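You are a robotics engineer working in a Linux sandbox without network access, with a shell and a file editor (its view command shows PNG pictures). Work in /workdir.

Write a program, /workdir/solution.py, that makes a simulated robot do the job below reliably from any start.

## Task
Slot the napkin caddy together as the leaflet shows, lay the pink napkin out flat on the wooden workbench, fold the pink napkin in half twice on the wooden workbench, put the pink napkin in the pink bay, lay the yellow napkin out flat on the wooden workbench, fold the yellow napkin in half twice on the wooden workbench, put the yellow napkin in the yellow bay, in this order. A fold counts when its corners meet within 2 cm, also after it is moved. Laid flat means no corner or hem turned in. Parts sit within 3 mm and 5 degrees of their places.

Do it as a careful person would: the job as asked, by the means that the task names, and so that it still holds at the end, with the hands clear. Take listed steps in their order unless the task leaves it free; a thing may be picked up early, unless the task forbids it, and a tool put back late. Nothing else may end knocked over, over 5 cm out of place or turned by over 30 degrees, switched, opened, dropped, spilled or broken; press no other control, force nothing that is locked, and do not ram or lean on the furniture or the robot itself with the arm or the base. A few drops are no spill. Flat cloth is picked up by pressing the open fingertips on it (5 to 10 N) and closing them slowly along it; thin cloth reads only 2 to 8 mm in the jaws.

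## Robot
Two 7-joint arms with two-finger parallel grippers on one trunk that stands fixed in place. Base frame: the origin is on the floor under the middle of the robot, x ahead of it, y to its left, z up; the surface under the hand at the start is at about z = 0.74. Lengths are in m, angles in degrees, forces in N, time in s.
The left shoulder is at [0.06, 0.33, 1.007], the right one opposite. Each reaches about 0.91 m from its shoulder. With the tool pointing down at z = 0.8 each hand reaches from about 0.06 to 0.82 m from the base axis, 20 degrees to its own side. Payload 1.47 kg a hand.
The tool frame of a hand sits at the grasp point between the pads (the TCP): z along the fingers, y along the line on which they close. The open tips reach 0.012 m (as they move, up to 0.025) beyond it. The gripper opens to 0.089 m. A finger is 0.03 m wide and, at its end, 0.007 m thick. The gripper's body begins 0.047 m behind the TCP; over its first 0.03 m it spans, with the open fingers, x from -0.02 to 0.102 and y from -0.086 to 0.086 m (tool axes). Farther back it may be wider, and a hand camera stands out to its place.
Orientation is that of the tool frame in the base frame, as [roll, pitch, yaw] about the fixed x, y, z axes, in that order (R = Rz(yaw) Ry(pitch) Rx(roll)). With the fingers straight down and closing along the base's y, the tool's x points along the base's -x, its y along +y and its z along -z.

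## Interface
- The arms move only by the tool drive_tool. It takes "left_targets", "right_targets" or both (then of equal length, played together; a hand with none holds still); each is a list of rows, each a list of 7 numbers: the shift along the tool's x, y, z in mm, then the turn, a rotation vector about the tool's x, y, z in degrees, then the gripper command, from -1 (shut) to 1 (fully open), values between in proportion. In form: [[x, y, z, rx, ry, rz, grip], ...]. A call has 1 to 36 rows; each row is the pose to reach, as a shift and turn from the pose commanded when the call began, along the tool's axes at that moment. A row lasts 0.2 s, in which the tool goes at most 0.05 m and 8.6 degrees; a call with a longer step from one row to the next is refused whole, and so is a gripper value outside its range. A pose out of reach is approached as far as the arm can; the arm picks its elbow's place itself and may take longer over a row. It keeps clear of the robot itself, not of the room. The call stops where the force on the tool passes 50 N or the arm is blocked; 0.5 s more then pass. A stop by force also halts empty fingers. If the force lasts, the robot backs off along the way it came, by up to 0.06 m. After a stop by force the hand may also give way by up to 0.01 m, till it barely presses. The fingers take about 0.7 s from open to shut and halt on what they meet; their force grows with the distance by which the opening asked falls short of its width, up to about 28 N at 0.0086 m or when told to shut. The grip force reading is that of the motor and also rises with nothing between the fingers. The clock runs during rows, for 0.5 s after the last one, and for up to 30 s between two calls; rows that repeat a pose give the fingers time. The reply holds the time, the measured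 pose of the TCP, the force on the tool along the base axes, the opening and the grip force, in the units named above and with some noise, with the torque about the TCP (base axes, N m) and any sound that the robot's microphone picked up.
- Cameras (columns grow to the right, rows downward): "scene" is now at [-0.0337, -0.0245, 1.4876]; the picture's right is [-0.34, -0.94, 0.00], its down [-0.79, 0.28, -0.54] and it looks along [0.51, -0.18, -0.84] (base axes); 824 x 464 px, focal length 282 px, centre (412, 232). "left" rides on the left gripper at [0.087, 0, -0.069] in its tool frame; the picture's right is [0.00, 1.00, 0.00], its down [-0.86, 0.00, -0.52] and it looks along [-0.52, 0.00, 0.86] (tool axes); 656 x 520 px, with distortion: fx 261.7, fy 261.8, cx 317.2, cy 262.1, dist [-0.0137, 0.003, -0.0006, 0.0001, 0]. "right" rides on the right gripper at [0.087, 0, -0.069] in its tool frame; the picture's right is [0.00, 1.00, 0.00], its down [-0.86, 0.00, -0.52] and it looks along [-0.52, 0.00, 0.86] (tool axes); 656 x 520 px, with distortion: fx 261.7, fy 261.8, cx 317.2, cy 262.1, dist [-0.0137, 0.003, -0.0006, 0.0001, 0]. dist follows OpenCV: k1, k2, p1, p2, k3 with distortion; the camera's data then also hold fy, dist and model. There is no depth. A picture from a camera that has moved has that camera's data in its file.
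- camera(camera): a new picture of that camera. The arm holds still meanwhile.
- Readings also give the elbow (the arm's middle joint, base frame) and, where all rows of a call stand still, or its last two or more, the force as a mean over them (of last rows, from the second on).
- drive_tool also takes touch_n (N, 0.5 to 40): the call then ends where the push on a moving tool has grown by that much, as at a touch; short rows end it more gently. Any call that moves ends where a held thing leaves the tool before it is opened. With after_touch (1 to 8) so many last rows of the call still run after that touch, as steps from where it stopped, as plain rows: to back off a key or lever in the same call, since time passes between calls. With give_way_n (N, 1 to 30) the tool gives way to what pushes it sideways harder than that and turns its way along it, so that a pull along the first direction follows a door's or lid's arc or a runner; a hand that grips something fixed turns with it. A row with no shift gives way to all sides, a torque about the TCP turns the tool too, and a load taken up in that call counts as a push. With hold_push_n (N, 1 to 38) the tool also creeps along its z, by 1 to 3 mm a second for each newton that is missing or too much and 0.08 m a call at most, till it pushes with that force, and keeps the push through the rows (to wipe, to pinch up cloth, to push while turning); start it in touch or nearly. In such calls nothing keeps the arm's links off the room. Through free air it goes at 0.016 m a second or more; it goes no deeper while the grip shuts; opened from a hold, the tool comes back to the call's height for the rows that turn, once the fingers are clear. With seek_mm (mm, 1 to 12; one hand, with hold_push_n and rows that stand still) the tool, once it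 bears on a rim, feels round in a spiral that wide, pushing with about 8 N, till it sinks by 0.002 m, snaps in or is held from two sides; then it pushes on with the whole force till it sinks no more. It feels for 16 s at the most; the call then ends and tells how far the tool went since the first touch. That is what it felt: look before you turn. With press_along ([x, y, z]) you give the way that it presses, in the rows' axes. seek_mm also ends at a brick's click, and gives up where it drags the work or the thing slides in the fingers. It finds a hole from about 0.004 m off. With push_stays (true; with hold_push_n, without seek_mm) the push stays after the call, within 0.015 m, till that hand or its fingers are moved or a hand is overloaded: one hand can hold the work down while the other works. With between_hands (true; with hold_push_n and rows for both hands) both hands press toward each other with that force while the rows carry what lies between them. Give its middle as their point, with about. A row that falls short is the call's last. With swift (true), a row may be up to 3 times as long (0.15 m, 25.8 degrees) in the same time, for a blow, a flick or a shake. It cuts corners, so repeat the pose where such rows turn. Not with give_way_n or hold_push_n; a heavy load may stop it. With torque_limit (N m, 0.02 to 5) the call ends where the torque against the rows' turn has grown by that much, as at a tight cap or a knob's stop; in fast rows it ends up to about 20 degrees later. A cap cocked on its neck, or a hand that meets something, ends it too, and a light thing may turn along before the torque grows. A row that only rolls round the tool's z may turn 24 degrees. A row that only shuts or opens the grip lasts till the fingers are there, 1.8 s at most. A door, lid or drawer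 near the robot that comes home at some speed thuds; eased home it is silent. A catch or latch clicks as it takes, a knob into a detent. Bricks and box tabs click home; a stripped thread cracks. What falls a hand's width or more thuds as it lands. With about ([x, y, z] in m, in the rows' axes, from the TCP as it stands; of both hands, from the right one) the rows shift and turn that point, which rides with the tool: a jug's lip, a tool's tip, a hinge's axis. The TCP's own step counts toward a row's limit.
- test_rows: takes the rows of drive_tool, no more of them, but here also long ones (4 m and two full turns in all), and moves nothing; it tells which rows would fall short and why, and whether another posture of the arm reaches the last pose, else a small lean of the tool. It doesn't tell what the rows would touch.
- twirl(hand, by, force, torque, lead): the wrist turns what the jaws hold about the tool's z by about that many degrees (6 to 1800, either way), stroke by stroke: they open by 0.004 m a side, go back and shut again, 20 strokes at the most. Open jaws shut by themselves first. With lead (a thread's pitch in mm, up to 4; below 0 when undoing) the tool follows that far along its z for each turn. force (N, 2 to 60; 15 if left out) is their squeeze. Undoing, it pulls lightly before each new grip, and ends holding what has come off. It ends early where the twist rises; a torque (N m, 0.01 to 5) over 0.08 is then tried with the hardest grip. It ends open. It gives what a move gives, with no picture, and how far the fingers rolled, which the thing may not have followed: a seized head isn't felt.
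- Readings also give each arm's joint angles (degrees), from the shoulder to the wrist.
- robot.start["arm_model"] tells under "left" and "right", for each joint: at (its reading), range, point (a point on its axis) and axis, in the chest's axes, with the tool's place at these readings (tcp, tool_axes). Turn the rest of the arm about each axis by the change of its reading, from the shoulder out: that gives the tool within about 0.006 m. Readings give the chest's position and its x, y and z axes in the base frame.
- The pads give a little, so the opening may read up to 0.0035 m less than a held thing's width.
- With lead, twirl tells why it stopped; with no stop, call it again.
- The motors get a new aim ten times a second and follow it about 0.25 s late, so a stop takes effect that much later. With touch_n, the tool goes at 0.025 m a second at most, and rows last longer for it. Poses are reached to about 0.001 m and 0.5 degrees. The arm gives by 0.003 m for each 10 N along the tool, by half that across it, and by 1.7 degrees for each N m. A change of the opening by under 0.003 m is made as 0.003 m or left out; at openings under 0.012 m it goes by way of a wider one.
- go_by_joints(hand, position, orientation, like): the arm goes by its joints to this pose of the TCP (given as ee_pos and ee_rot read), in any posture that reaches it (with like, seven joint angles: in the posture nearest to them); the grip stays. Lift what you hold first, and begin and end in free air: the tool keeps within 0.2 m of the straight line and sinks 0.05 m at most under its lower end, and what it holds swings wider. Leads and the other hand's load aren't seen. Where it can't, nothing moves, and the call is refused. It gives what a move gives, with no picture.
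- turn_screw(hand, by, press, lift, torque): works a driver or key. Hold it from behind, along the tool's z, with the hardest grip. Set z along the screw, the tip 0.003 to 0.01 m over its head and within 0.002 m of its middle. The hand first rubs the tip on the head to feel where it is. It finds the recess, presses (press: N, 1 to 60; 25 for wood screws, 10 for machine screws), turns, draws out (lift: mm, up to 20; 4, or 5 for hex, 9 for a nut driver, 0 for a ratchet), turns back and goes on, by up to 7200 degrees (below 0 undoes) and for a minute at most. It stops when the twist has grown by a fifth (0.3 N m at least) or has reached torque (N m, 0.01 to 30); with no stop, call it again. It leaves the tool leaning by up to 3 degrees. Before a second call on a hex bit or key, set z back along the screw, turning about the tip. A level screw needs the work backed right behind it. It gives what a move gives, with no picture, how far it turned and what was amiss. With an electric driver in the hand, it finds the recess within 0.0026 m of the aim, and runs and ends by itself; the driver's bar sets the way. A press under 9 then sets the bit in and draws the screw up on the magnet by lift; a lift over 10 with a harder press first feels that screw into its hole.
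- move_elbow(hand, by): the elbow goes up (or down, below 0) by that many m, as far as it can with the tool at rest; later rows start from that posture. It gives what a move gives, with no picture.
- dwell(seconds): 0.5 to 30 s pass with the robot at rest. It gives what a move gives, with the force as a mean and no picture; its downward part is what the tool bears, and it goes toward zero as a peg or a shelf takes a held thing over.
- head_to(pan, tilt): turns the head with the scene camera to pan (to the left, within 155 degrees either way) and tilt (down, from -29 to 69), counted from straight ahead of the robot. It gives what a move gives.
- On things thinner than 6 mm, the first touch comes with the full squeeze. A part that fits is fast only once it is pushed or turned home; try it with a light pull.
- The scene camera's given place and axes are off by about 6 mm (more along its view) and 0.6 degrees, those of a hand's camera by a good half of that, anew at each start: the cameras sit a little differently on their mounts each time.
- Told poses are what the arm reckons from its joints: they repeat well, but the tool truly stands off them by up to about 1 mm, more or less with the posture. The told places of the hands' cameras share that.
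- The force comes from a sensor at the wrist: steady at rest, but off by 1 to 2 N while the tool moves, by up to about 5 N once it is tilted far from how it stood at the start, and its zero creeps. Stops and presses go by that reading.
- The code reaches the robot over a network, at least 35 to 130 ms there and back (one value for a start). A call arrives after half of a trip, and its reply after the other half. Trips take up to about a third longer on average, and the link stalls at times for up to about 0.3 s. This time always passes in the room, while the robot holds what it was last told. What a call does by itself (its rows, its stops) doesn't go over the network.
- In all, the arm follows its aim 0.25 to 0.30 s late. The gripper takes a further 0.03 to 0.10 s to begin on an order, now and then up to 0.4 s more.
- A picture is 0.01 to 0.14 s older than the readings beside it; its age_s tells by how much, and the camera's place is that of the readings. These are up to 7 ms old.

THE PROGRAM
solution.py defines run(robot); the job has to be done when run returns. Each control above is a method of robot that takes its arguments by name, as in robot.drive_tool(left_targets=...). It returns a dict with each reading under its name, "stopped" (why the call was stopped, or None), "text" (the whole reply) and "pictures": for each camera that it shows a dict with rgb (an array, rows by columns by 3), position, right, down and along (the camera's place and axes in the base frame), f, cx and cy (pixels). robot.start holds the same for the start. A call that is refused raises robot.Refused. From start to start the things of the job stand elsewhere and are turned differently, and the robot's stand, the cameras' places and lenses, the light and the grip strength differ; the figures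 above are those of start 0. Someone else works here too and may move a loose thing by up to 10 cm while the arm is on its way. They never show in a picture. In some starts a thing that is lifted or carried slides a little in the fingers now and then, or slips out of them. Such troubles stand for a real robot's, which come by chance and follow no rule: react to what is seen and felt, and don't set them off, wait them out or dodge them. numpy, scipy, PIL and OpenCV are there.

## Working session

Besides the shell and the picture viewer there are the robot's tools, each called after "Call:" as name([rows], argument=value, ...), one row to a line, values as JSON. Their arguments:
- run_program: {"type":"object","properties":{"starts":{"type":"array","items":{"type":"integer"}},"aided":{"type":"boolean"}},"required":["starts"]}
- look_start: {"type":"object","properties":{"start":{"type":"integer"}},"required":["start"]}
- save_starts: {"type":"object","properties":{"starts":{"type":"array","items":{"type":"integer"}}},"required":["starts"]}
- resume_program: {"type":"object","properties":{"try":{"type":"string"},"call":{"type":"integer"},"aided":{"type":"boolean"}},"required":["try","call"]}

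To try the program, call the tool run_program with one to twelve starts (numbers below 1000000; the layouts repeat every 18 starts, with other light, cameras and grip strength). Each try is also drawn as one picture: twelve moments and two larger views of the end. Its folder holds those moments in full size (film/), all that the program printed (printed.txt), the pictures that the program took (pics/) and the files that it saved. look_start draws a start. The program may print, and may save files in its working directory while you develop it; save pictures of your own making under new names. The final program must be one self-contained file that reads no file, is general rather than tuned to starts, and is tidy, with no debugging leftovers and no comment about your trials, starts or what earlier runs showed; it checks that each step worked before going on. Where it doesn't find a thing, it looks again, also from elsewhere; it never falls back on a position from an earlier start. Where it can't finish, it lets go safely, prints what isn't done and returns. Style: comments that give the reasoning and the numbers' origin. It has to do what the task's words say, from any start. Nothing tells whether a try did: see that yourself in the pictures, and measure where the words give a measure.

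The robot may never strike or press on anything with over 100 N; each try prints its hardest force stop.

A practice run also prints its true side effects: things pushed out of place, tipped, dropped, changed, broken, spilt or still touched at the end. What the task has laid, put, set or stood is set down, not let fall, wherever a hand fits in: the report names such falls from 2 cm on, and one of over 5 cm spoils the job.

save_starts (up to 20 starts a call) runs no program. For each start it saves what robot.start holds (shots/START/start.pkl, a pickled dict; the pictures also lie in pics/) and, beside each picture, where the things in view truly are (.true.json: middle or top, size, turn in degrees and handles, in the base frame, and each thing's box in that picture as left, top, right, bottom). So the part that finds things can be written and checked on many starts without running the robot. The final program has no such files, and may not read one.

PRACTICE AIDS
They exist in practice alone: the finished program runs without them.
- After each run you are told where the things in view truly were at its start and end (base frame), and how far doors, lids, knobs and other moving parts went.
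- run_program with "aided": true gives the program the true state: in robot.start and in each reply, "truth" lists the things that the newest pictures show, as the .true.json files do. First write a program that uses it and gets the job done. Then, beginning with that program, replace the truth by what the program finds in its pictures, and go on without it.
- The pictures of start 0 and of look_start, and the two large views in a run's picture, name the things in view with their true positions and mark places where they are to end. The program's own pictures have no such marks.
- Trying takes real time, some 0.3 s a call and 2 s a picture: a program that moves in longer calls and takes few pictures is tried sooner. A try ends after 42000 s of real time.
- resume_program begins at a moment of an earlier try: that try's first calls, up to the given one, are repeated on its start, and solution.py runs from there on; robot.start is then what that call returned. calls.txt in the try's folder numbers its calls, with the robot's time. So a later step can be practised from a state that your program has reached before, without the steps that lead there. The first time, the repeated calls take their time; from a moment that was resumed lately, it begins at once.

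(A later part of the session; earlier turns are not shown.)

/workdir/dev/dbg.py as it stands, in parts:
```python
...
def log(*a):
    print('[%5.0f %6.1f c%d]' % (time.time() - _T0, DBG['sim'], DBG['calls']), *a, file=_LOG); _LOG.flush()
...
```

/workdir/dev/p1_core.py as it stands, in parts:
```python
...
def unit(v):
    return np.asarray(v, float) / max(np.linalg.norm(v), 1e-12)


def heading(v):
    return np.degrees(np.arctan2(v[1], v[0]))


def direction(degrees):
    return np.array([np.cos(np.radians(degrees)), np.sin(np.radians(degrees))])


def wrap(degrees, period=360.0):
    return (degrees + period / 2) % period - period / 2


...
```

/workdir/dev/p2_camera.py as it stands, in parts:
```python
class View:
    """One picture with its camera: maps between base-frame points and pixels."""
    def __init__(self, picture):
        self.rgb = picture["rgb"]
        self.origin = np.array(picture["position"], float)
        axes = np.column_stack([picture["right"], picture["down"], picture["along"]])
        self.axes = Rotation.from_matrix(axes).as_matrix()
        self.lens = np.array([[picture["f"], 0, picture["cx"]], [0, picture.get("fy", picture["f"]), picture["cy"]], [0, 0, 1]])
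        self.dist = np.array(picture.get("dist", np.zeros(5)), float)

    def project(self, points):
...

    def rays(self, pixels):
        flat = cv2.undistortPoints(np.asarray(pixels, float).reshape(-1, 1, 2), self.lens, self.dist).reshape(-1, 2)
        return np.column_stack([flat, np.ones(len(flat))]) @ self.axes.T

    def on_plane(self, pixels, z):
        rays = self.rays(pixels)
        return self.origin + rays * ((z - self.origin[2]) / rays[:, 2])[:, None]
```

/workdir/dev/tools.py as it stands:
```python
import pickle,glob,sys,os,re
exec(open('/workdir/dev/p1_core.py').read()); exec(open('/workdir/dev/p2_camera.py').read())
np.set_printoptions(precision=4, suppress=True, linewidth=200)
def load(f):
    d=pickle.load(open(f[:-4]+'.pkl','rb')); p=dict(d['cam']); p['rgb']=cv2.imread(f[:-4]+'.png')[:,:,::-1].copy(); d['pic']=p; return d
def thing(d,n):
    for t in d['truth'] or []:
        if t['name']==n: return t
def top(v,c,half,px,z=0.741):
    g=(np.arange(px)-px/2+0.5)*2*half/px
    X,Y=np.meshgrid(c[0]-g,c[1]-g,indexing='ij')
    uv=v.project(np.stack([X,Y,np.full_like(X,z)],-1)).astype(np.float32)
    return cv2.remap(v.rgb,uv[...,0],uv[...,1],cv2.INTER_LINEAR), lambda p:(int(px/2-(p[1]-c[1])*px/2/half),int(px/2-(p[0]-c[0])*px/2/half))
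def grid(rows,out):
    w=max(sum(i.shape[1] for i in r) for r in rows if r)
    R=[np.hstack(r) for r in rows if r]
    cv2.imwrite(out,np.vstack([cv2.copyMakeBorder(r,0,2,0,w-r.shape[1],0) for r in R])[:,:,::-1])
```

View /workdir/dev/v.png

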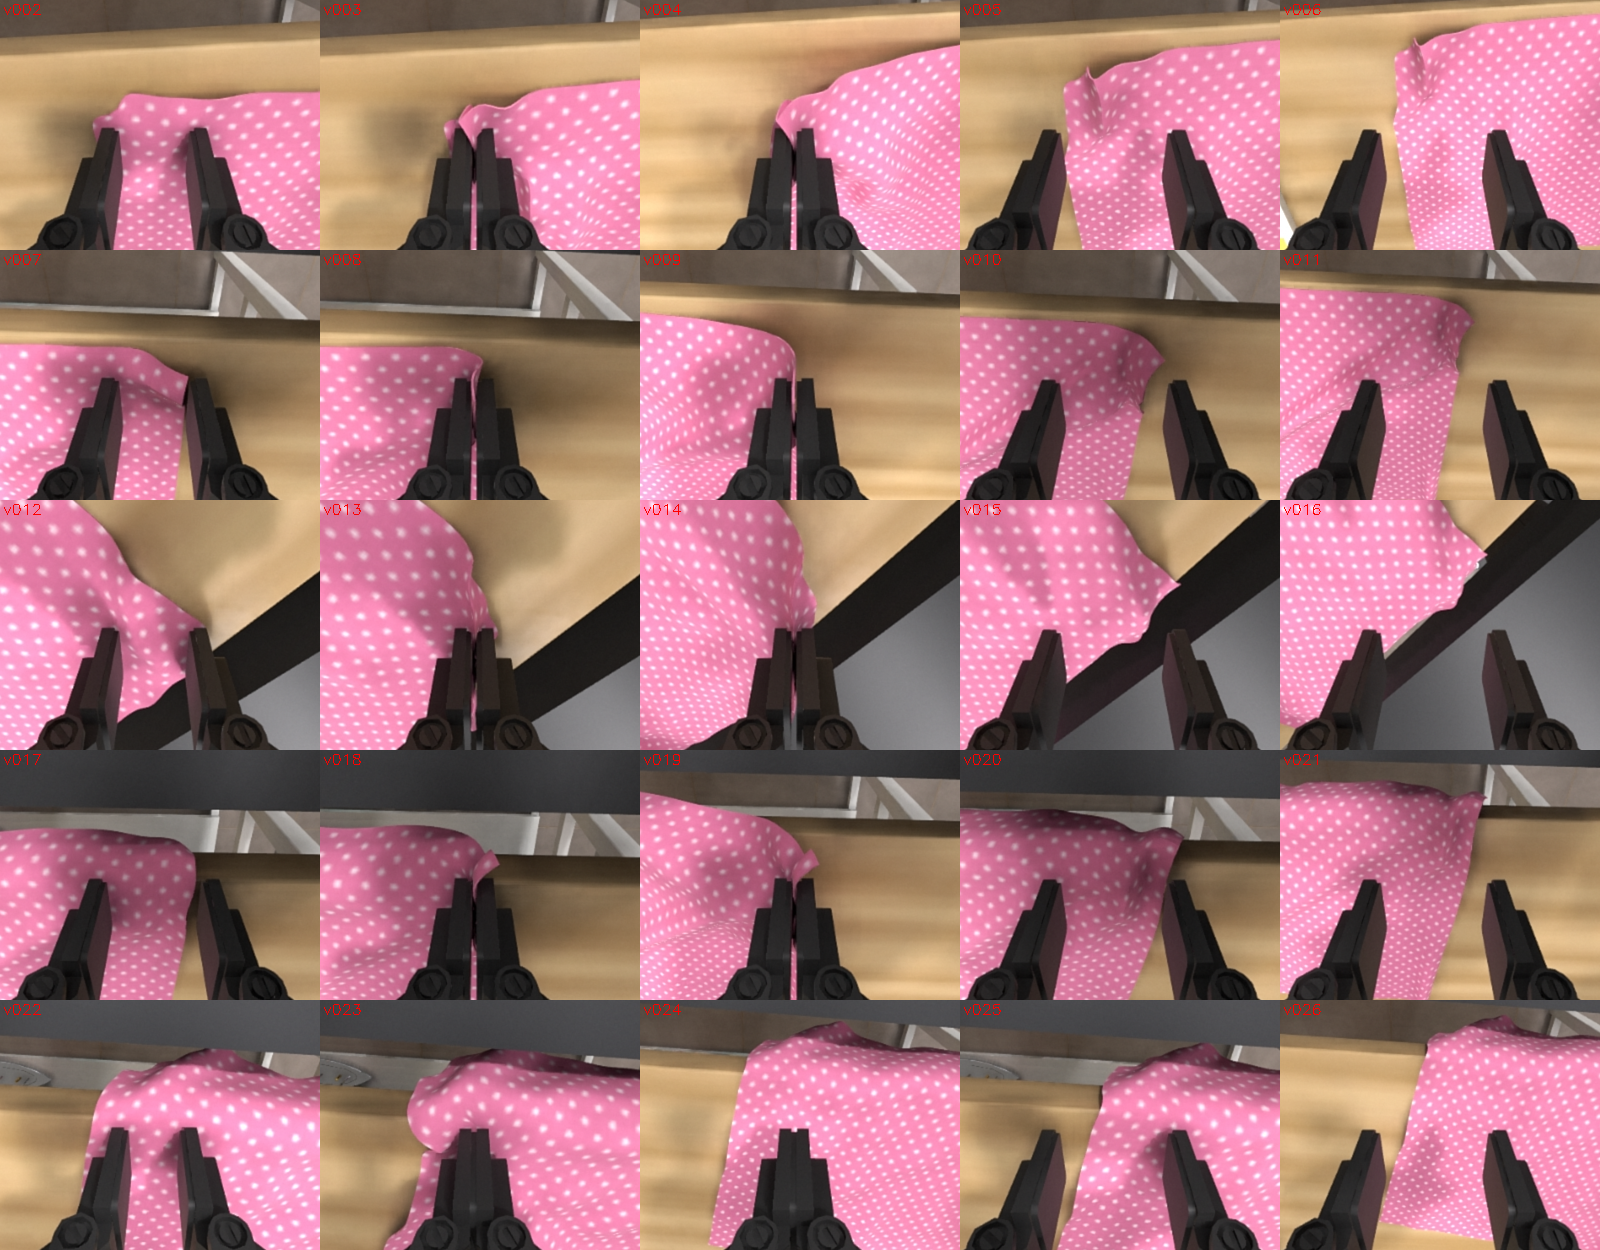

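```bash
cd /workdir
python3 - <<'EOF'
exec(open('/workdir/dev/tools.py').read())
import json
H=np.zeros((300,300))
for s in range(18):
    d=pickle.load(open(f'shots/{s}/start.pkl','rb')); T={t['name']:t for t in json.load(open(f'shots/{s}/pics/000_scene.true.json'))['things']}
    b=T['wooden workbench']['top']; out=[]
    for cam in ('left','right','scene'):
        v=View(d['pictures'][cam]); im=cv2.GaussianBlur(v.rgb,(0,0),1).astype(float)+4; L=np.log(im)
        a=L[...,0]-L[...,1]; bb=L[...,1]-L[...,2]
        ok=im.max(2)>50
        H+=np.histogram2d(a[ok],bb[ok],300,[[-1.2,1.8],[-1,2]])[0]
        def at(p):
            u=v.project(p).astype(int)
            if not(5<u[0]<im.shape[1]-5 and 5<u[1]<im.shape[0]-5): return '    -     '
            sl=np.s_[u[1]-4:u[1]+5,u[0]-4:u[0]+5]; return '%.2f %5.2f'%(np.median(a[sl]),np.median(bb[sl]))
        out.append(' w '+at([b[0]-0.25,b[1]+0.3,0.74])+' p '+at(T['pink napkin' if cam!='right' else 'pink bay'].get('centre' if cam!='right' else 'top'))+' y '+at(T['yellow napkin' if cam!='right' else 'yellow bay'].get('centre' if cam!='right' else 'top')))
    print(s,'|'.join(out))
EOF
```

```text
0  w 0.22  0.36 p 0.84 -0.24 y 0.25  0.91| w 0.24  0.40 p 0.59 -0.19 y 0.17  0.80| w 0.21  0.39 p 0.60 -0.20 y 0.21  0.91
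1  w 0.15  0.31 p 0.71 -0.24 y 0.19  0.86| w 0.21  0.33 p 0.58 -0.23 y 0.19  0.83| w 0.21  0.35 p 0.59 -0.22 y 0.24  0.90
2  w 0.12  0.28 p 0.53 -0.26 y 0.17  0.95| w 0.22  0.35 p 0.61 -0.20 y 0.21  0.88| w 0.28  0.43 p 0.65 -0.12 y 0.29  0.97
3  w 0.18  0.33 p 0.62 -0.22 y 0.22  0.89| w 0.17  0.35 p 0.53 -0.21 y 0.15  0.83| w 0.19  0.36 p 0.65 -0.22 y 0.25  0.93
4  w 0.19  0.32 p 0.57 -0.24 y 0.18  0.81| w 0.20  0.34 p 0.59 -0.26 y 0.20  0.86| w 0.19  0.31 p 0.57 -0.24 y 0.19  0.84
5  w 0.20  0.41 p 0.73 -0.20 y 0.25  0.98| w 0.15  0.37 p 0.52 -0.20 y 0.08  0.84| w 0.22  0.41 p 0.75 -0.20 y 0.26  0.95
6  w 0.14  0.30 p 0.57 -0.26 y 0.17  0.85| w 0.17  0.33 p 0.56 -0.26 y 0.17  0.84| w 0.21  0.35 p 0.60 -0.22 y 0.20  0.87
7  w 0.19  0.37 p 0.61 -0.21 y 0.22  0.95| w 0.19  0.37 p 0.57 -0.21 y 0.19  0.90| w 0.26  0.42 p 0.66 -0.20 y 0.26  0.99
8  w     -      p     -      y 0.20  0.82| w 0.15  0.27 p 0.54 -0.24 y 0.11  0.81| w 0.19  0.33 p 0.67 -0.24 y 0.21  0.85
9  w 0.17  0.30 p 0.64 -0.23 y 0.20  0.88| w     -      p 0.54 -0.24 y 0.15  0.85| w 0.16  0.31 p 0.67 -0.27 y 0.20  0.84
10  w 0.15  0.34 p 0.57 -0.20 y 0.17  0.91| w 0.16  0.37 p 0.54 -0.20 y 0.15  0.87| w 0.18  0.39 p 0.55 -0.17 y 0.20  0.90
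11  w 0.17  0.41 p     -      y 0.24  1.03| w 0.18  0.38 p 0.58 -0.19 y 0.19  0.93| w 0.18  0.39 p 0.59 -0.19 y 0.21  0.93
12  w 0.21  0.35 p 0.70 -0.26 y 0.21  0.91| w 0.20  0.34 p 0.60 -0.21 y 0.20  0.87| w 0.22  0.36 p 0.58 -0.23 y 0.21  0.86
13  w 0.18  0.29 p 0.59 -0.28 y 0.22  0.78| w 0.23  0.33 p 0.61 -0.26 y 0.22  0.85| w 0.23  0.34 p 0.65 -0.24 y 0.27  0.89
14  w 0.20  0.41 p 0.63 -0.13 y 0.22  1.00| w 0.16  0.39 p 0.55 -0.18 y 0.17  0.92| w 0.20  0.43 p 0.60 -0.16 y 0.21  0.89
15  w 0.11  0.26 p 0.54 -0.30 y 0.14  0.79| w 0.18  0.30 p 0.57 -0.26 y 0.18  0.81| w 0.15  0.28 p 0.67 -0.33 y 0.17  0.81
16  w 0.22  0.34 p 0.74 -0.23 y 0.25  0.91| w 0.16  0.33 p 0.56 -0.23 y 0.15  0.84| w 0.24  0.37 p 0.66 -0.20 y 0.25  0.90
17  w 0.13  0.27 p 0.54 -0.28 y 0.15  0.80| w 0.14  0.30 p 0.54 -0.25 y 0.14  0.82| w 0.17  0.34 p 0.56 -0.22 y 0.19  0.84
```

```bash
cd /workdir
cat >> dev/p2_camera.py <<'EOF'


class TopView:
    """A picture redrawn as a map of a level plane: rows run along x, columns along y."""

    def __init__(self, view, centre, half, z, cell=0.001):
        self.cell, self.z = cell, z
        self.corner = np.asarray(centre[:2]) - half
        count = (2 * np.broadcast_to(half, 2) / cell).astype(int)
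        grid = self.place(np.moveaxis(np.indices(count), 0, -1))
        pixels = view.project(np.dstack([grid, np.full(count, z)])).astype(np.float32)
        self.rgb = cv2.remap(view.rgb, pixels[..., 0], pixels[..., 1], cv2.INTER_CUBIC)
        self.seen = view.sees(pixels)
        self.grid = grid

    def place(self, cells):
        return self.corner + np.asarray(cells) * self.cell

    def sample(self, image, places):
        cells = (np.asarray(places) - self.corner) / self.cell
        return ndimage.map_coordinates(image.astype(np.float32), np.moveaxis(cells, -1, 0), order=1)


def hues(rgb, blur=0.8):
    """Log ratios red/green and green/blue: shade leaves them alone, a colour cast only shifts them."""
    logs = np.log(cv2.GaussianBlur(rgb.astype(np.float32), (0, 0), blur) + 4.0)
    return logs[..., 0] - logs[..., 1], logs[..., 1] - logs[..., 2]


def wood_hue(rgb):
    """The bench's two ratios in this picture; it is the commonest tan thing in every view."""
    red, green = hues(rgb)
    tan = (red > 0.05) & (red < 0.4) & (green > 0.18) & (green < 0.58) & (rgb.max(2) > 60)
    return (np.median(red[tan]), np.median(green[tan])) if tan.sum() > 500 else (0.18, 0.34)


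def colour_mask(rgb, colour, wood):
    """Pink lies 0.95 above the bench in red/green minus green/blue, yellow 0.5 below: cut half way."""
    red, green = hues(rgb)
    tint = (red - wood[0]) - (green - wood[1])
    lit = rgb.max(2) > 30
    if colour == "pink":
        return lit & (tint > 0.45) & (red > wood[0] + 0.08)
    return lit & (tint < -0.25) & (red > wood[0] - 0.2) & (green > wood[1] + 0.22)
EOF
python3 - <<'EOF'
import re
s=open('/workdir/dev/p2_camera.py').read()
s=s.replace('''    def rays(self, pixels):''','''    def sees(self, pixels):
        """True where a pixel is in the picture and clear of the hand's own wide-open fingers."""
        u, v = pixels[..., 0], pixels[..., 1]
        inside = (u > 1) & (v > 1) & (u < self.rgb.shape[1] - 2) & (v < self.rgb.shape[0] - 2)
        if not self.on_hand:
            return inside
        # The open fingers rise from row 440 to row 295, 85 to 190 px either side of the middle.
        side = np.abs(u - self.lens[0, 2])
        return inside & (v < 440) & ((v < 290) | (side < 75) | (side > 150 + 1.1 * (v - 290)))

    def rays(self, pixels):''')
s=s.replace('''        self.dist = np.array''','''        self.on_hand = "dist" in picture
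        self.dist = np.array''')
open('/workdir/dev/p2_camera.py','w').write(s)
EOF
cat > dev/p4_outline.py <<'EOF'


NAPKIN = 0.25               # side of a napkin, measured on one lying flat
DOT_PITCH = 0.00884         # its dots form a square lattice that runs along the diagonals


def fit_line(points):
    """Middle, direction (first to last point) and scatter of a run of points."""
    middle = points.mean(0)
    _, spread, axes = np.linalg.svd(points - middle, full_matrices=False)
    along = axes[0] * np.sign(axes[0] @ (points[-1] - points[0]) or 1.0)
    return middle, along, spread[1] / np.sqrt(len(points))


def crossing(point_a, along_a, point_b, along_b):
    return point_a + along_a * np.linalg.lstsq(np.column_stack([along_a, -along_b]), point_b - point_a, rcond=None)[0][0]


class Outline:
    """A napkin's silhouette on a top view: points 1 mm apart, anticlockwise from above."""

    def __init__(self, top, mask):
        self.top, self.mask = top, mask
        contour = max(cv2.findContours(mask.astype(np.uint8), cv2.RETR_EXTERNAL, cv2.CHAIN_APPROX_NONE)[0], key=len)
        points = top.place(ndimage.gaussian_filter1d(contour[:, 0, ::-1].astype(float), 1.2, axis=0, mode="wrap"))
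        following = np.roll(points, -1, 0)
        area = np.sum(points[:, 0] * following[:, 1] - points[:, 1] * following[:, 0]) / 2
        points = points if area > 0 else points[::-1]
        loop = np.vstack([points, points[:1]])
        run = np.concatenate([[0], np.cumsum(np.linalg.norm(np.diff(loop, axis=0), axis=1))])
        self.points = np.column_stack([np.interp(np.arange(0, run[-1], 0.001), run, c) for c in loop.T])
        self.area = mask.sum() * top.cell ** 2
        self.middle = top.grid[mask].mean(0)
        self.whole = not (ndimage.binary_dilation(mask, iterations=3) & ~top.seen).any()

    def run(self, start, stop):
        return self.points[np.arange(start, stop, 1 if stop > start else -1) % len(self.points)]

    def hem(self, index, reach=14):
        """The point of the outline at an index, and the outward normal there."""
        middle, along, _ = fit_line(self.run(index - reach, index + reach + 1))
        return middle, np.array([along[1], -along[0]])

    def lattice(self, place, radius=0.011):
        """Direction (mod 90 degrees) and clearness of the dot lattice round a place."""
        offset = self.top.grid - place
        near = self.mask & (np.abs(offset).max(2) < 2.5 * radius)
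        near &= ndimage.binary_erosion(self.mask, iterations=2)
        if near.sum() < 100:
            return 0.0, 0.0
        offset = offset[near]
        weight = np.exp(-(offset ** 2).sum(1) / (2 * radius ** 2))
        dots = self.dots[near] - np.average(self.dots[near], weights=weight)
        angles = np.arange(0, 180, 3.0)
        along = offset @ direction(angles)
        # A raised patch looks coarser and a sloping one finer, so three pitches are tried.
        waves = np.max([np.abs((weight * dots) @ np.exp(2j * np.pi * along / (DOT_PITCH * k))) for k in (0.88, 1.0, 1.12)], 0)
        both = np.sqrt(waves[:30] * waves[30:]) / np.sqrt(weight.sum() * (weight * dots ** 2).sum())
        return angles[both.argmax()], both.max()

    def corners(self):
        """Every sharp bend of the outline, with how much it looks like a corner of the cloth itself."""
        red, green = hues(self.top.rgb, 0.6)
        self.dots = -np.abs(red - green)
        back, ahead = np.roll(self.points, 25, 0) - self.points, np.roll(self.points, -25, 0) - self.points
        opening = np.degrees(np.arctan2(ahead[:, 0] * back[:, 1] - ahead[:, 1] * back[:, 0], (back * ahead).sum(1))) % 360
        smooth = ndimage.gaussian_filter1d(opening, 3, mode="wrap")
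        found = []
        for index in np.flatnonzero((smooth == ndimage.minimum_filter1d(smooth, 41, mode="wrap")) & (smooth < 135)):
            first, second = fit_line(self.run(index - 10, index - 42)), fit_line(self.run(index + 10, index + 42))
            out = -unit(first[1] + second[1])
            near = self.run(index - 12, index + 13)
            index += int((near @ out).argmax()) - 12
            tip = self.points[index % len(self.points)]
            angle = np.degrees(np.arccos(np.clip(first[1] @ second[1], -1, 1)))
            rows, clear = self.lattice(tip - 0.024 * out)
            skew = [abs(wrap(heading(leg[1]) - rows - 45, 90)) for leg in (first, second)]
            found.append(dict(index=index % len(self.points), tip=tip, out=out, angle=angle, skew=skew, clear=clear,
                              blunt=(crossing(*first[:2], *second[:2]) - tip) @ out, rough=max(first[2], second[2])))
        return found


def napkin_outline(view, colour, centre, half, z, allowed=None):
    """The largest patch of a napkin's colour, with its white dots filled in; None if there is none."""
    top = TopView(view, centre, half, z)
    mask = colour_mask(top.rgb, colour, wood_hue(view.rgb)) & top.seen
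    if allowed is not None:
        mask &= allowed(top.grid)
    mask = cv2.morphologyEx(mask.astype(np.uint8), cv2.MORPH_OPEN, np.ones((2, 2), np.uint8), anchor=(0, 0)) if False else mask.astype(np.uint8)
    mask = cv2.morphologyEx(mask, cv2.MORPH_CLOSE, cv2.getStructuringElement(cv2.MORPH_ELLIPSE, (7, 7)))
    mask = cv2.morphologyEx(mask, cv2.MORPH_OPEN, np.ones((3, 3), np.uint8))
    labels, count = ndimage.label(mask)
    if count == 0:
        return None
    sizes = np.bincount(labels.ravel())[1:]
    if sizes.max() < 600:
        return None
    return Outline(top, ndimage.binary_fill_holes(labels == sizes.argmax() + 1))
EOF
sed -i '/if False else mask/c\    mask = mask.astype(np.uint8)' dev/p4_outline.py
cat > dev/evalc.py <<'EOF'
exec(open('/workdir/dev/tools.py').read()); exec(open('/workdir/dev/p4_outline.py').read())
import time
ims=[]; rec=[]
for r in sys.argv[1:]:
    for f in sorted(glob.glob(r+'/v*.png')):
        d=load(f)
        if d['name']!='left': continue
        for col in ('pink',):
            T=thing(d,col+' napkin'); v=View(d['pic']); t=time.time()
            o=napkin_outline(v,col,T['centre'],0.2,0.741); cs=o.corners()
            im=o.top.rgb.copy(); px=lambda p:tuple(int(a) for a in ((np.array(p[:2])-o.top.corner)/0.001)[::-1])
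            cv2.polylines(im,[np.array([px(p) for p in o.points])],True,(0,0,0),1)
            own=np.array(T['own_corners'])
            for c in cs:
                e=np.linalg.norm(v.on_plane(v.project(own),0.741)[:,:2]-c['tip'],axis=1).min()
                rec.append((e,c['angle'],*sorted(c['skew']),c['clear'],c['blunt']*1000,c['rough']*1000))
                ok=abs(c['angle']-90)<22 and max(c['skew'])<16
                cv2.circle(im,px(c['tip']),9,(0,255,0) if ok else (255,0,0),2)
            for p in own: cv2.circle(im,px(p),4,(0,0,255),-1)
            ims.append(cv2.resize(im[::-1,::-1],(200,200),interpolation=cv2.INTER_AREA))
grid([ims[i:i+9] for i in range(0,len(ims),9)],'/workdir/dev/v.png')
rec=np.array(rec); print(time.time()-t)
for nm,m in (('true',rec[:,0]<0.01),('false',rec[:,0]>0.02)):
    print(nm,m.sum()); print(np.percentile(rec[m][:,1:],[5,25,50,75,95],axis=0).T.round(2))
EOF
python3 dev/evalc.py runs/007_start{1,10,19,28,6,14,8,4}
```

```text
0.18313241004943848
true 75
[[ 60.37  81.74  90.82  96.51 114.9 ]
 [  0.23   0.83   1.78   3.72   9.78]
 [  1.19   3.18   8.52  18.16  37.76]
 [  0.18   0.31   0.37   0.4    0.43]
 [ -3.47   0.56   1.91   4.23  12.46]
 [  0.26   0.34   0.55   1.08   1.9 ]]
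false 84
[[ 79.97  99.87 110.92 120.77 131.46]
 [  0.36   3.36   6.33  18.36  29.02]
 [  6.46  17.78  26.68  36.34  43.39]
 [  0.19   0.24   0.32   0.38   0.41]
 [ -2.01  -0.28   1.85   3.49   5.68]
 [  0.17   0.3    0.51   1.32   2.77]]
```

View /workdir/dev/v.png

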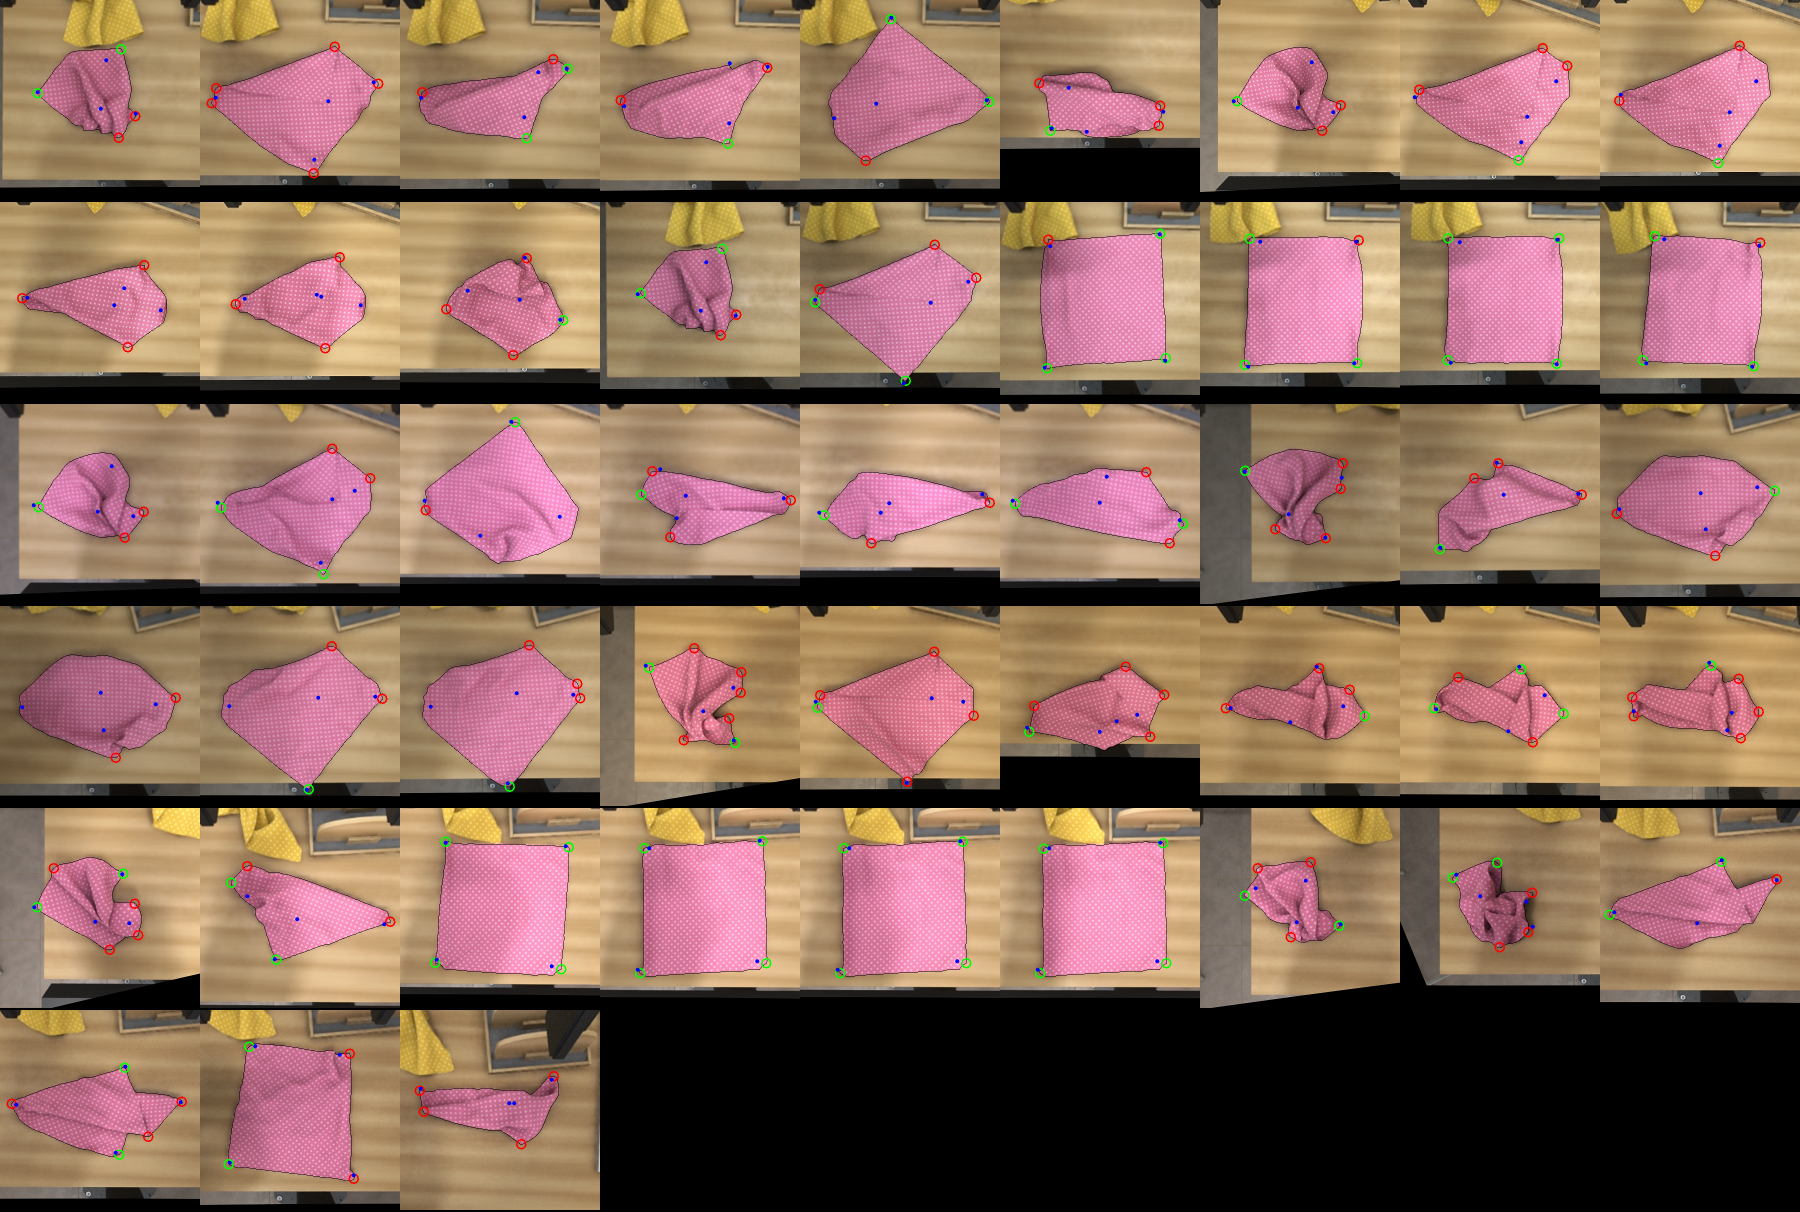

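```bash
cd /workdir && ls -la . dev runs && cat dev/p1_core.py
```

```text
.:
total 44
drwxr-xr-x  7 agent agent 4096 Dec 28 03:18 .
drwxr-xr-x 22 root  root  4096 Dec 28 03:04 ..
drwxr-xr-x  2 agent agent 4096 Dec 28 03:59 dev
drwxr-xr-x  2 agent agent 4096 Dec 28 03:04 pics
drwxr-xr-x 19 agent agent 4096 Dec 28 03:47 runs
drwxr-xr-x 20 agent agent 4096 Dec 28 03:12 shots
-rw-r--r--  1 agent agent 9688 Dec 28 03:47 solution.py
drwxr-xr-x  3 agent agent 4096 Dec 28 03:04 start0

dev:
total 9328
drwxr-xr-x 2 agent agent    4096 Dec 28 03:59 .
drwxr-xr-x 7 agent agent    4096 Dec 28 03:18 ..
-rw-r--r-- 1 agent agent 2423852 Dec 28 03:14 all0.png
-rw-r--r-- 1 agent agent 2373861 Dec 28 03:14 all1.png
-rw-r--r-- 1 agent agent    4143 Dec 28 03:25 base0.py
-rw-r--r-- 1 agent agent    1893 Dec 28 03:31 dbg.py
-rw-r--r-- 1 agent agent    1438 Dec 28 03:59 evalc.py
-rw-r--r-- 1 agent agent    5401 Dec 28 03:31 exp1.py
-rw-r--r-- 1 agent agent    1525 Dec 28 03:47 exp2.py
-rw-r--r-- 1 agent agent     774 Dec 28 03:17 mont.py
-rw-r--r-- 1 agent agent    5896 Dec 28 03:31 p1_core.py
-rw-r--r-- 1 agent agent    4062 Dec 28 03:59 p2_camera.py
-rw-r--r-- 1 agent agent    5351 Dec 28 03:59 p4_outline.py
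-rw-r--r-- 1 agent agent    1185 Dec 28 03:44 sheet.py
-rw-r--r-- 1 agent agent     966 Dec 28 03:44 tools.py
-rw-r--r-- 1 agent agent 2713678 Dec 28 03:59 v.png
-rw-r--r-- 1 agent agent 1959081 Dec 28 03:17 v2.png
-rw-r--r-- 1 agent agent     374 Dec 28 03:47 xlib.py

runs:
total 76
drwxr-xr-x 19 agent agent 4096 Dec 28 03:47 .
drwxr-xr-x  7 agent agent 4096 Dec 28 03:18 ..
drwxr-xr-x  3 agent agent 4096 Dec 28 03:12 002_start1
drwxr-xr-x  4 agent agent 4096 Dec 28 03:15 003_start9
drwxr-xr-x  4 agent agent 4096 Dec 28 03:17 004_start9
drwxr-xr-x  4 agent agent 4096 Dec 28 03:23 005_start9
drwxr-xr-x  4 agent agent 4096 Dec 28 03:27 006_start1
drwxr-xr-x  4 agent agent 4096 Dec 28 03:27 006_start10
drwxr-xr-x  4 agent agent 4096 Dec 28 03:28 006_start17
drwxr-xr-x  4 agent agent 4096 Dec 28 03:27 006_start5
drwxr-xr-x  4 agent agent 4096 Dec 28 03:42 007_start1
drwxr-xr-x  4 agent agent 4096 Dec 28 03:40 007_start10
drwxr-xr-x  4 agent agent 4096 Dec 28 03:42 007_start14
drwxr-xr-x  4 agent agent 4096 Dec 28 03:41 007_start19
drwxr-xr-x  4 agent agent 4096 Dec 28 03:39 007_start28
drwxr-xr-x  4 agent agent 4096 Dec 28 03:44 007_start4
drwxr-xr-x  4 agent agent 4096 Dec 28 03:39 007_start6
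drwxr-xr-x  4 agent agent 4096 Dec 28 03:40 007_start8
drwxr-xr-x  4 agent agent 4096 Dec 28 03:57 008_start8
import cv2
import numpy as np
from scipy import ndimage
from scipy.optimize import least_squares
from scipy.spatial import cKDTree
from scipy.spatial.transform import Rotation

HANDS = ("left", "right")
SHOULDER = {"left": np.array([0.06, 0.33]), "right": np.array([0.06, -0.33])}
FULL_GAP = 0.089                            # the gripper's widest opening
CAMERA_IN_TOOL = np.array([0.087, 0.0, -0.069])
FINGERS_DOWN = np.diag([-1.0, 1.0, -1.0])   # tool axes at yaw 0: the camera is on the robot's side
KEEP = np.nan                               # in a pose: leave this number as it is


class Failed(Exception):
    """A step that could not be done; the message says which."""


def unit(v):
    return np.asarray(v, float) / max(np.linalg.norm(v), 1e-12)


def heading(v):
    return np.degrees(np.arctan2(v[1], v[0]))


def direction(degrees):
    return np.array([np.cos(np.radians(degrees)), np.sin(np.radians(degrees))])


def wrap(degrees, period=360.0):
    return (degrees + period / 2) % period - period / 2


def turn_z(degrees):
    return Rotation.from_euler("z", degrees, degrees=True).as_matrix()


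def pose(xy=(KEEP, KEEP), z=KEEP, yaw=KEEP, pitch=KEEP, roll=KEEP, gap=KEEP):
    """A hand's pose as 7 numbers. Yaw is not wrapped, so that it also tells the wrist's winding;
    pitch leans the fingers to the camera's side, roll along the closing line; gap 0 is shut."""
    return np.array([xy[0], xy[1], z, yaw, pitch, roll, gap], float)


def tool_axes(q):
    return Rotation.from_euler("ZYX", [q[3], q[4], -q[5]], degrees=True).as_matrix() @ FINGERS_DOWN


def wrist_middle(hand, xy):
    """The yaw at which the last joint is in the middle of its range: camera away from the shoulder."""
    return heading(np.asarray(xy[:2]) - SHOULDER[hand]) + (180.0 if hand == "left" else -180.0)


class Arms:
    """Moves the hands through poses in the base frame and keeps the newest readings."""

    def __init__(self, robot):
        self.robot = robot
        self.reading = robot.start if "left_ee_pos" in robot.start else robot.dwell(seconds=0.5)
        self.gap = {h: self.opening(h) * (self.opening(h) > 0.012) for h in HANDS}

    def opening(self, hand):
        return self.reading[hand + "_opening"]

    def force(self, hand):
        return np.array(self.reading.get(hand + "_mean force", self.reading[hand + "_contact_force"]))

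    def torque(self, hand):
        return np.array(self.reading[hand + "_ft_torque"])

    def axes(self, hand):
        return Rotation.from_euler("xyz", self.reading[hand + "_ee_rot"], degrees=True).as_matrix()

    def at(self, hand):
        """The measured pose, with the yaw unwrapped by the last joint's angle."""
        place = np.array(self.reading[hand + "_ee_pos"])
        yaw, pitch, roll = Rotation.from_matrix(self.axes(hand) @ FINGERS_DOWN).as_euler("ZYX", degrees=True)
        wrist = self.reading[hand + "_joint angles"][6]
        near = wrist_middle(hand, place) + (wrist if hand == "left" else -wrist)
        return pose(place, place[2], near + wrap(yaw - near), pitch, -roll, self.gap[hand])

    def rows(self, hand, poses):
        origin, axes = self.at(hand)[:3], self.axes(hand)
        return [[*(axes.T @ (q[:3] - origin) * 1000),
                 *Rotation.from_matrix(axes.T @ tool_axes(q)).as_rotvec(degrees=True),
                 float(np.clip(2 * q[6] / FULL_GAP - 1, -1, 1))] for q in poses]

    def sample(self, paths, step, turn):
        """Cuts the hands' paths into rows that are played together. The gap changes at the
        start of a leg, since in-between openings under 12 mm make the fingers open again."""
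        last = {h: self.at(h) for h in paths}
        samples = {h: [] for h in paths}
        for leg in zip(*paths.values()):
            goal = {h: np.where(np.isnan(q), last[h], q) for h, q in zip(paths, leg)}
            change = [goal[h] - last[h] for h in paths]
            count = max(max(np.linalg.norm(d[:3]) / step, np.linalg.norm(d[3:6]) / turn) for d in change)
            count = max(1, int(np.ceil(count - 1e-6)))
            for h in paths:
                part = np.linspace(last[h], goal[h], count + 1)[1:]
                part[:, 6] = goal[h][6]
                samples[h].extend(part)
            last = goal
        return samples

    def move(self, paths, step=0.04, turn=7.0, **options):
        """Plays {hand: [poses]}; step and turn are per row of 0.2 s. Returns why it stopped, or None."""
        samples = self.sample(paths, step, turn)
        total = len(next(iter(samples.values())))
        # A call has 36 rows, and its rotation vectors are only safe up to half a turn.
        chunk = 36 if turn <= 8 else 7
        for first in range(0, total, chunk):
            part = {h: samples[h][first:first + chunk] for h in paths}
            self.reading = self.robot.drive_tool(**{h + "_targets": self.rows(h, part[h]) for h in paths}, **options)
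            self.gap.update({h: part[h][-1][6] for h in paths})
            if self.reading["stopped"]:
                return self.reading["stopped"]
        return None

    def go(self, hand, *poses, **options):
        return self.move({hand: poses}, **options)

    def shift(self, hand, by, **options):
        goal = self.at(hand)
        goal[:3] += by
        return self.go(hand, goal, **options)

    def still(self, gaps, **options):
        """Rows that stand still and only set the gaps: {hand: [gap, ...]}."""
        rows = {h + "_targets": [[0] * 6 + [float(np.clip(2 * g / FULL_GAP - 1, -1, 1))] for g in gaps[h]] for h in gaps}
        self.reading = self.robot.drive_tool(**rows, **options)
        self.gap.update({h: gaps[h][-1] for h in gaps})
        return self.reading["stopped"]

    def rest(self, seconds=0.5):
        self.reading = self.robot.dwell(seconds=seconds)

    def picture(self, camera):
        return self.robot.camera(camera=camera)["pictures"][camera]
```

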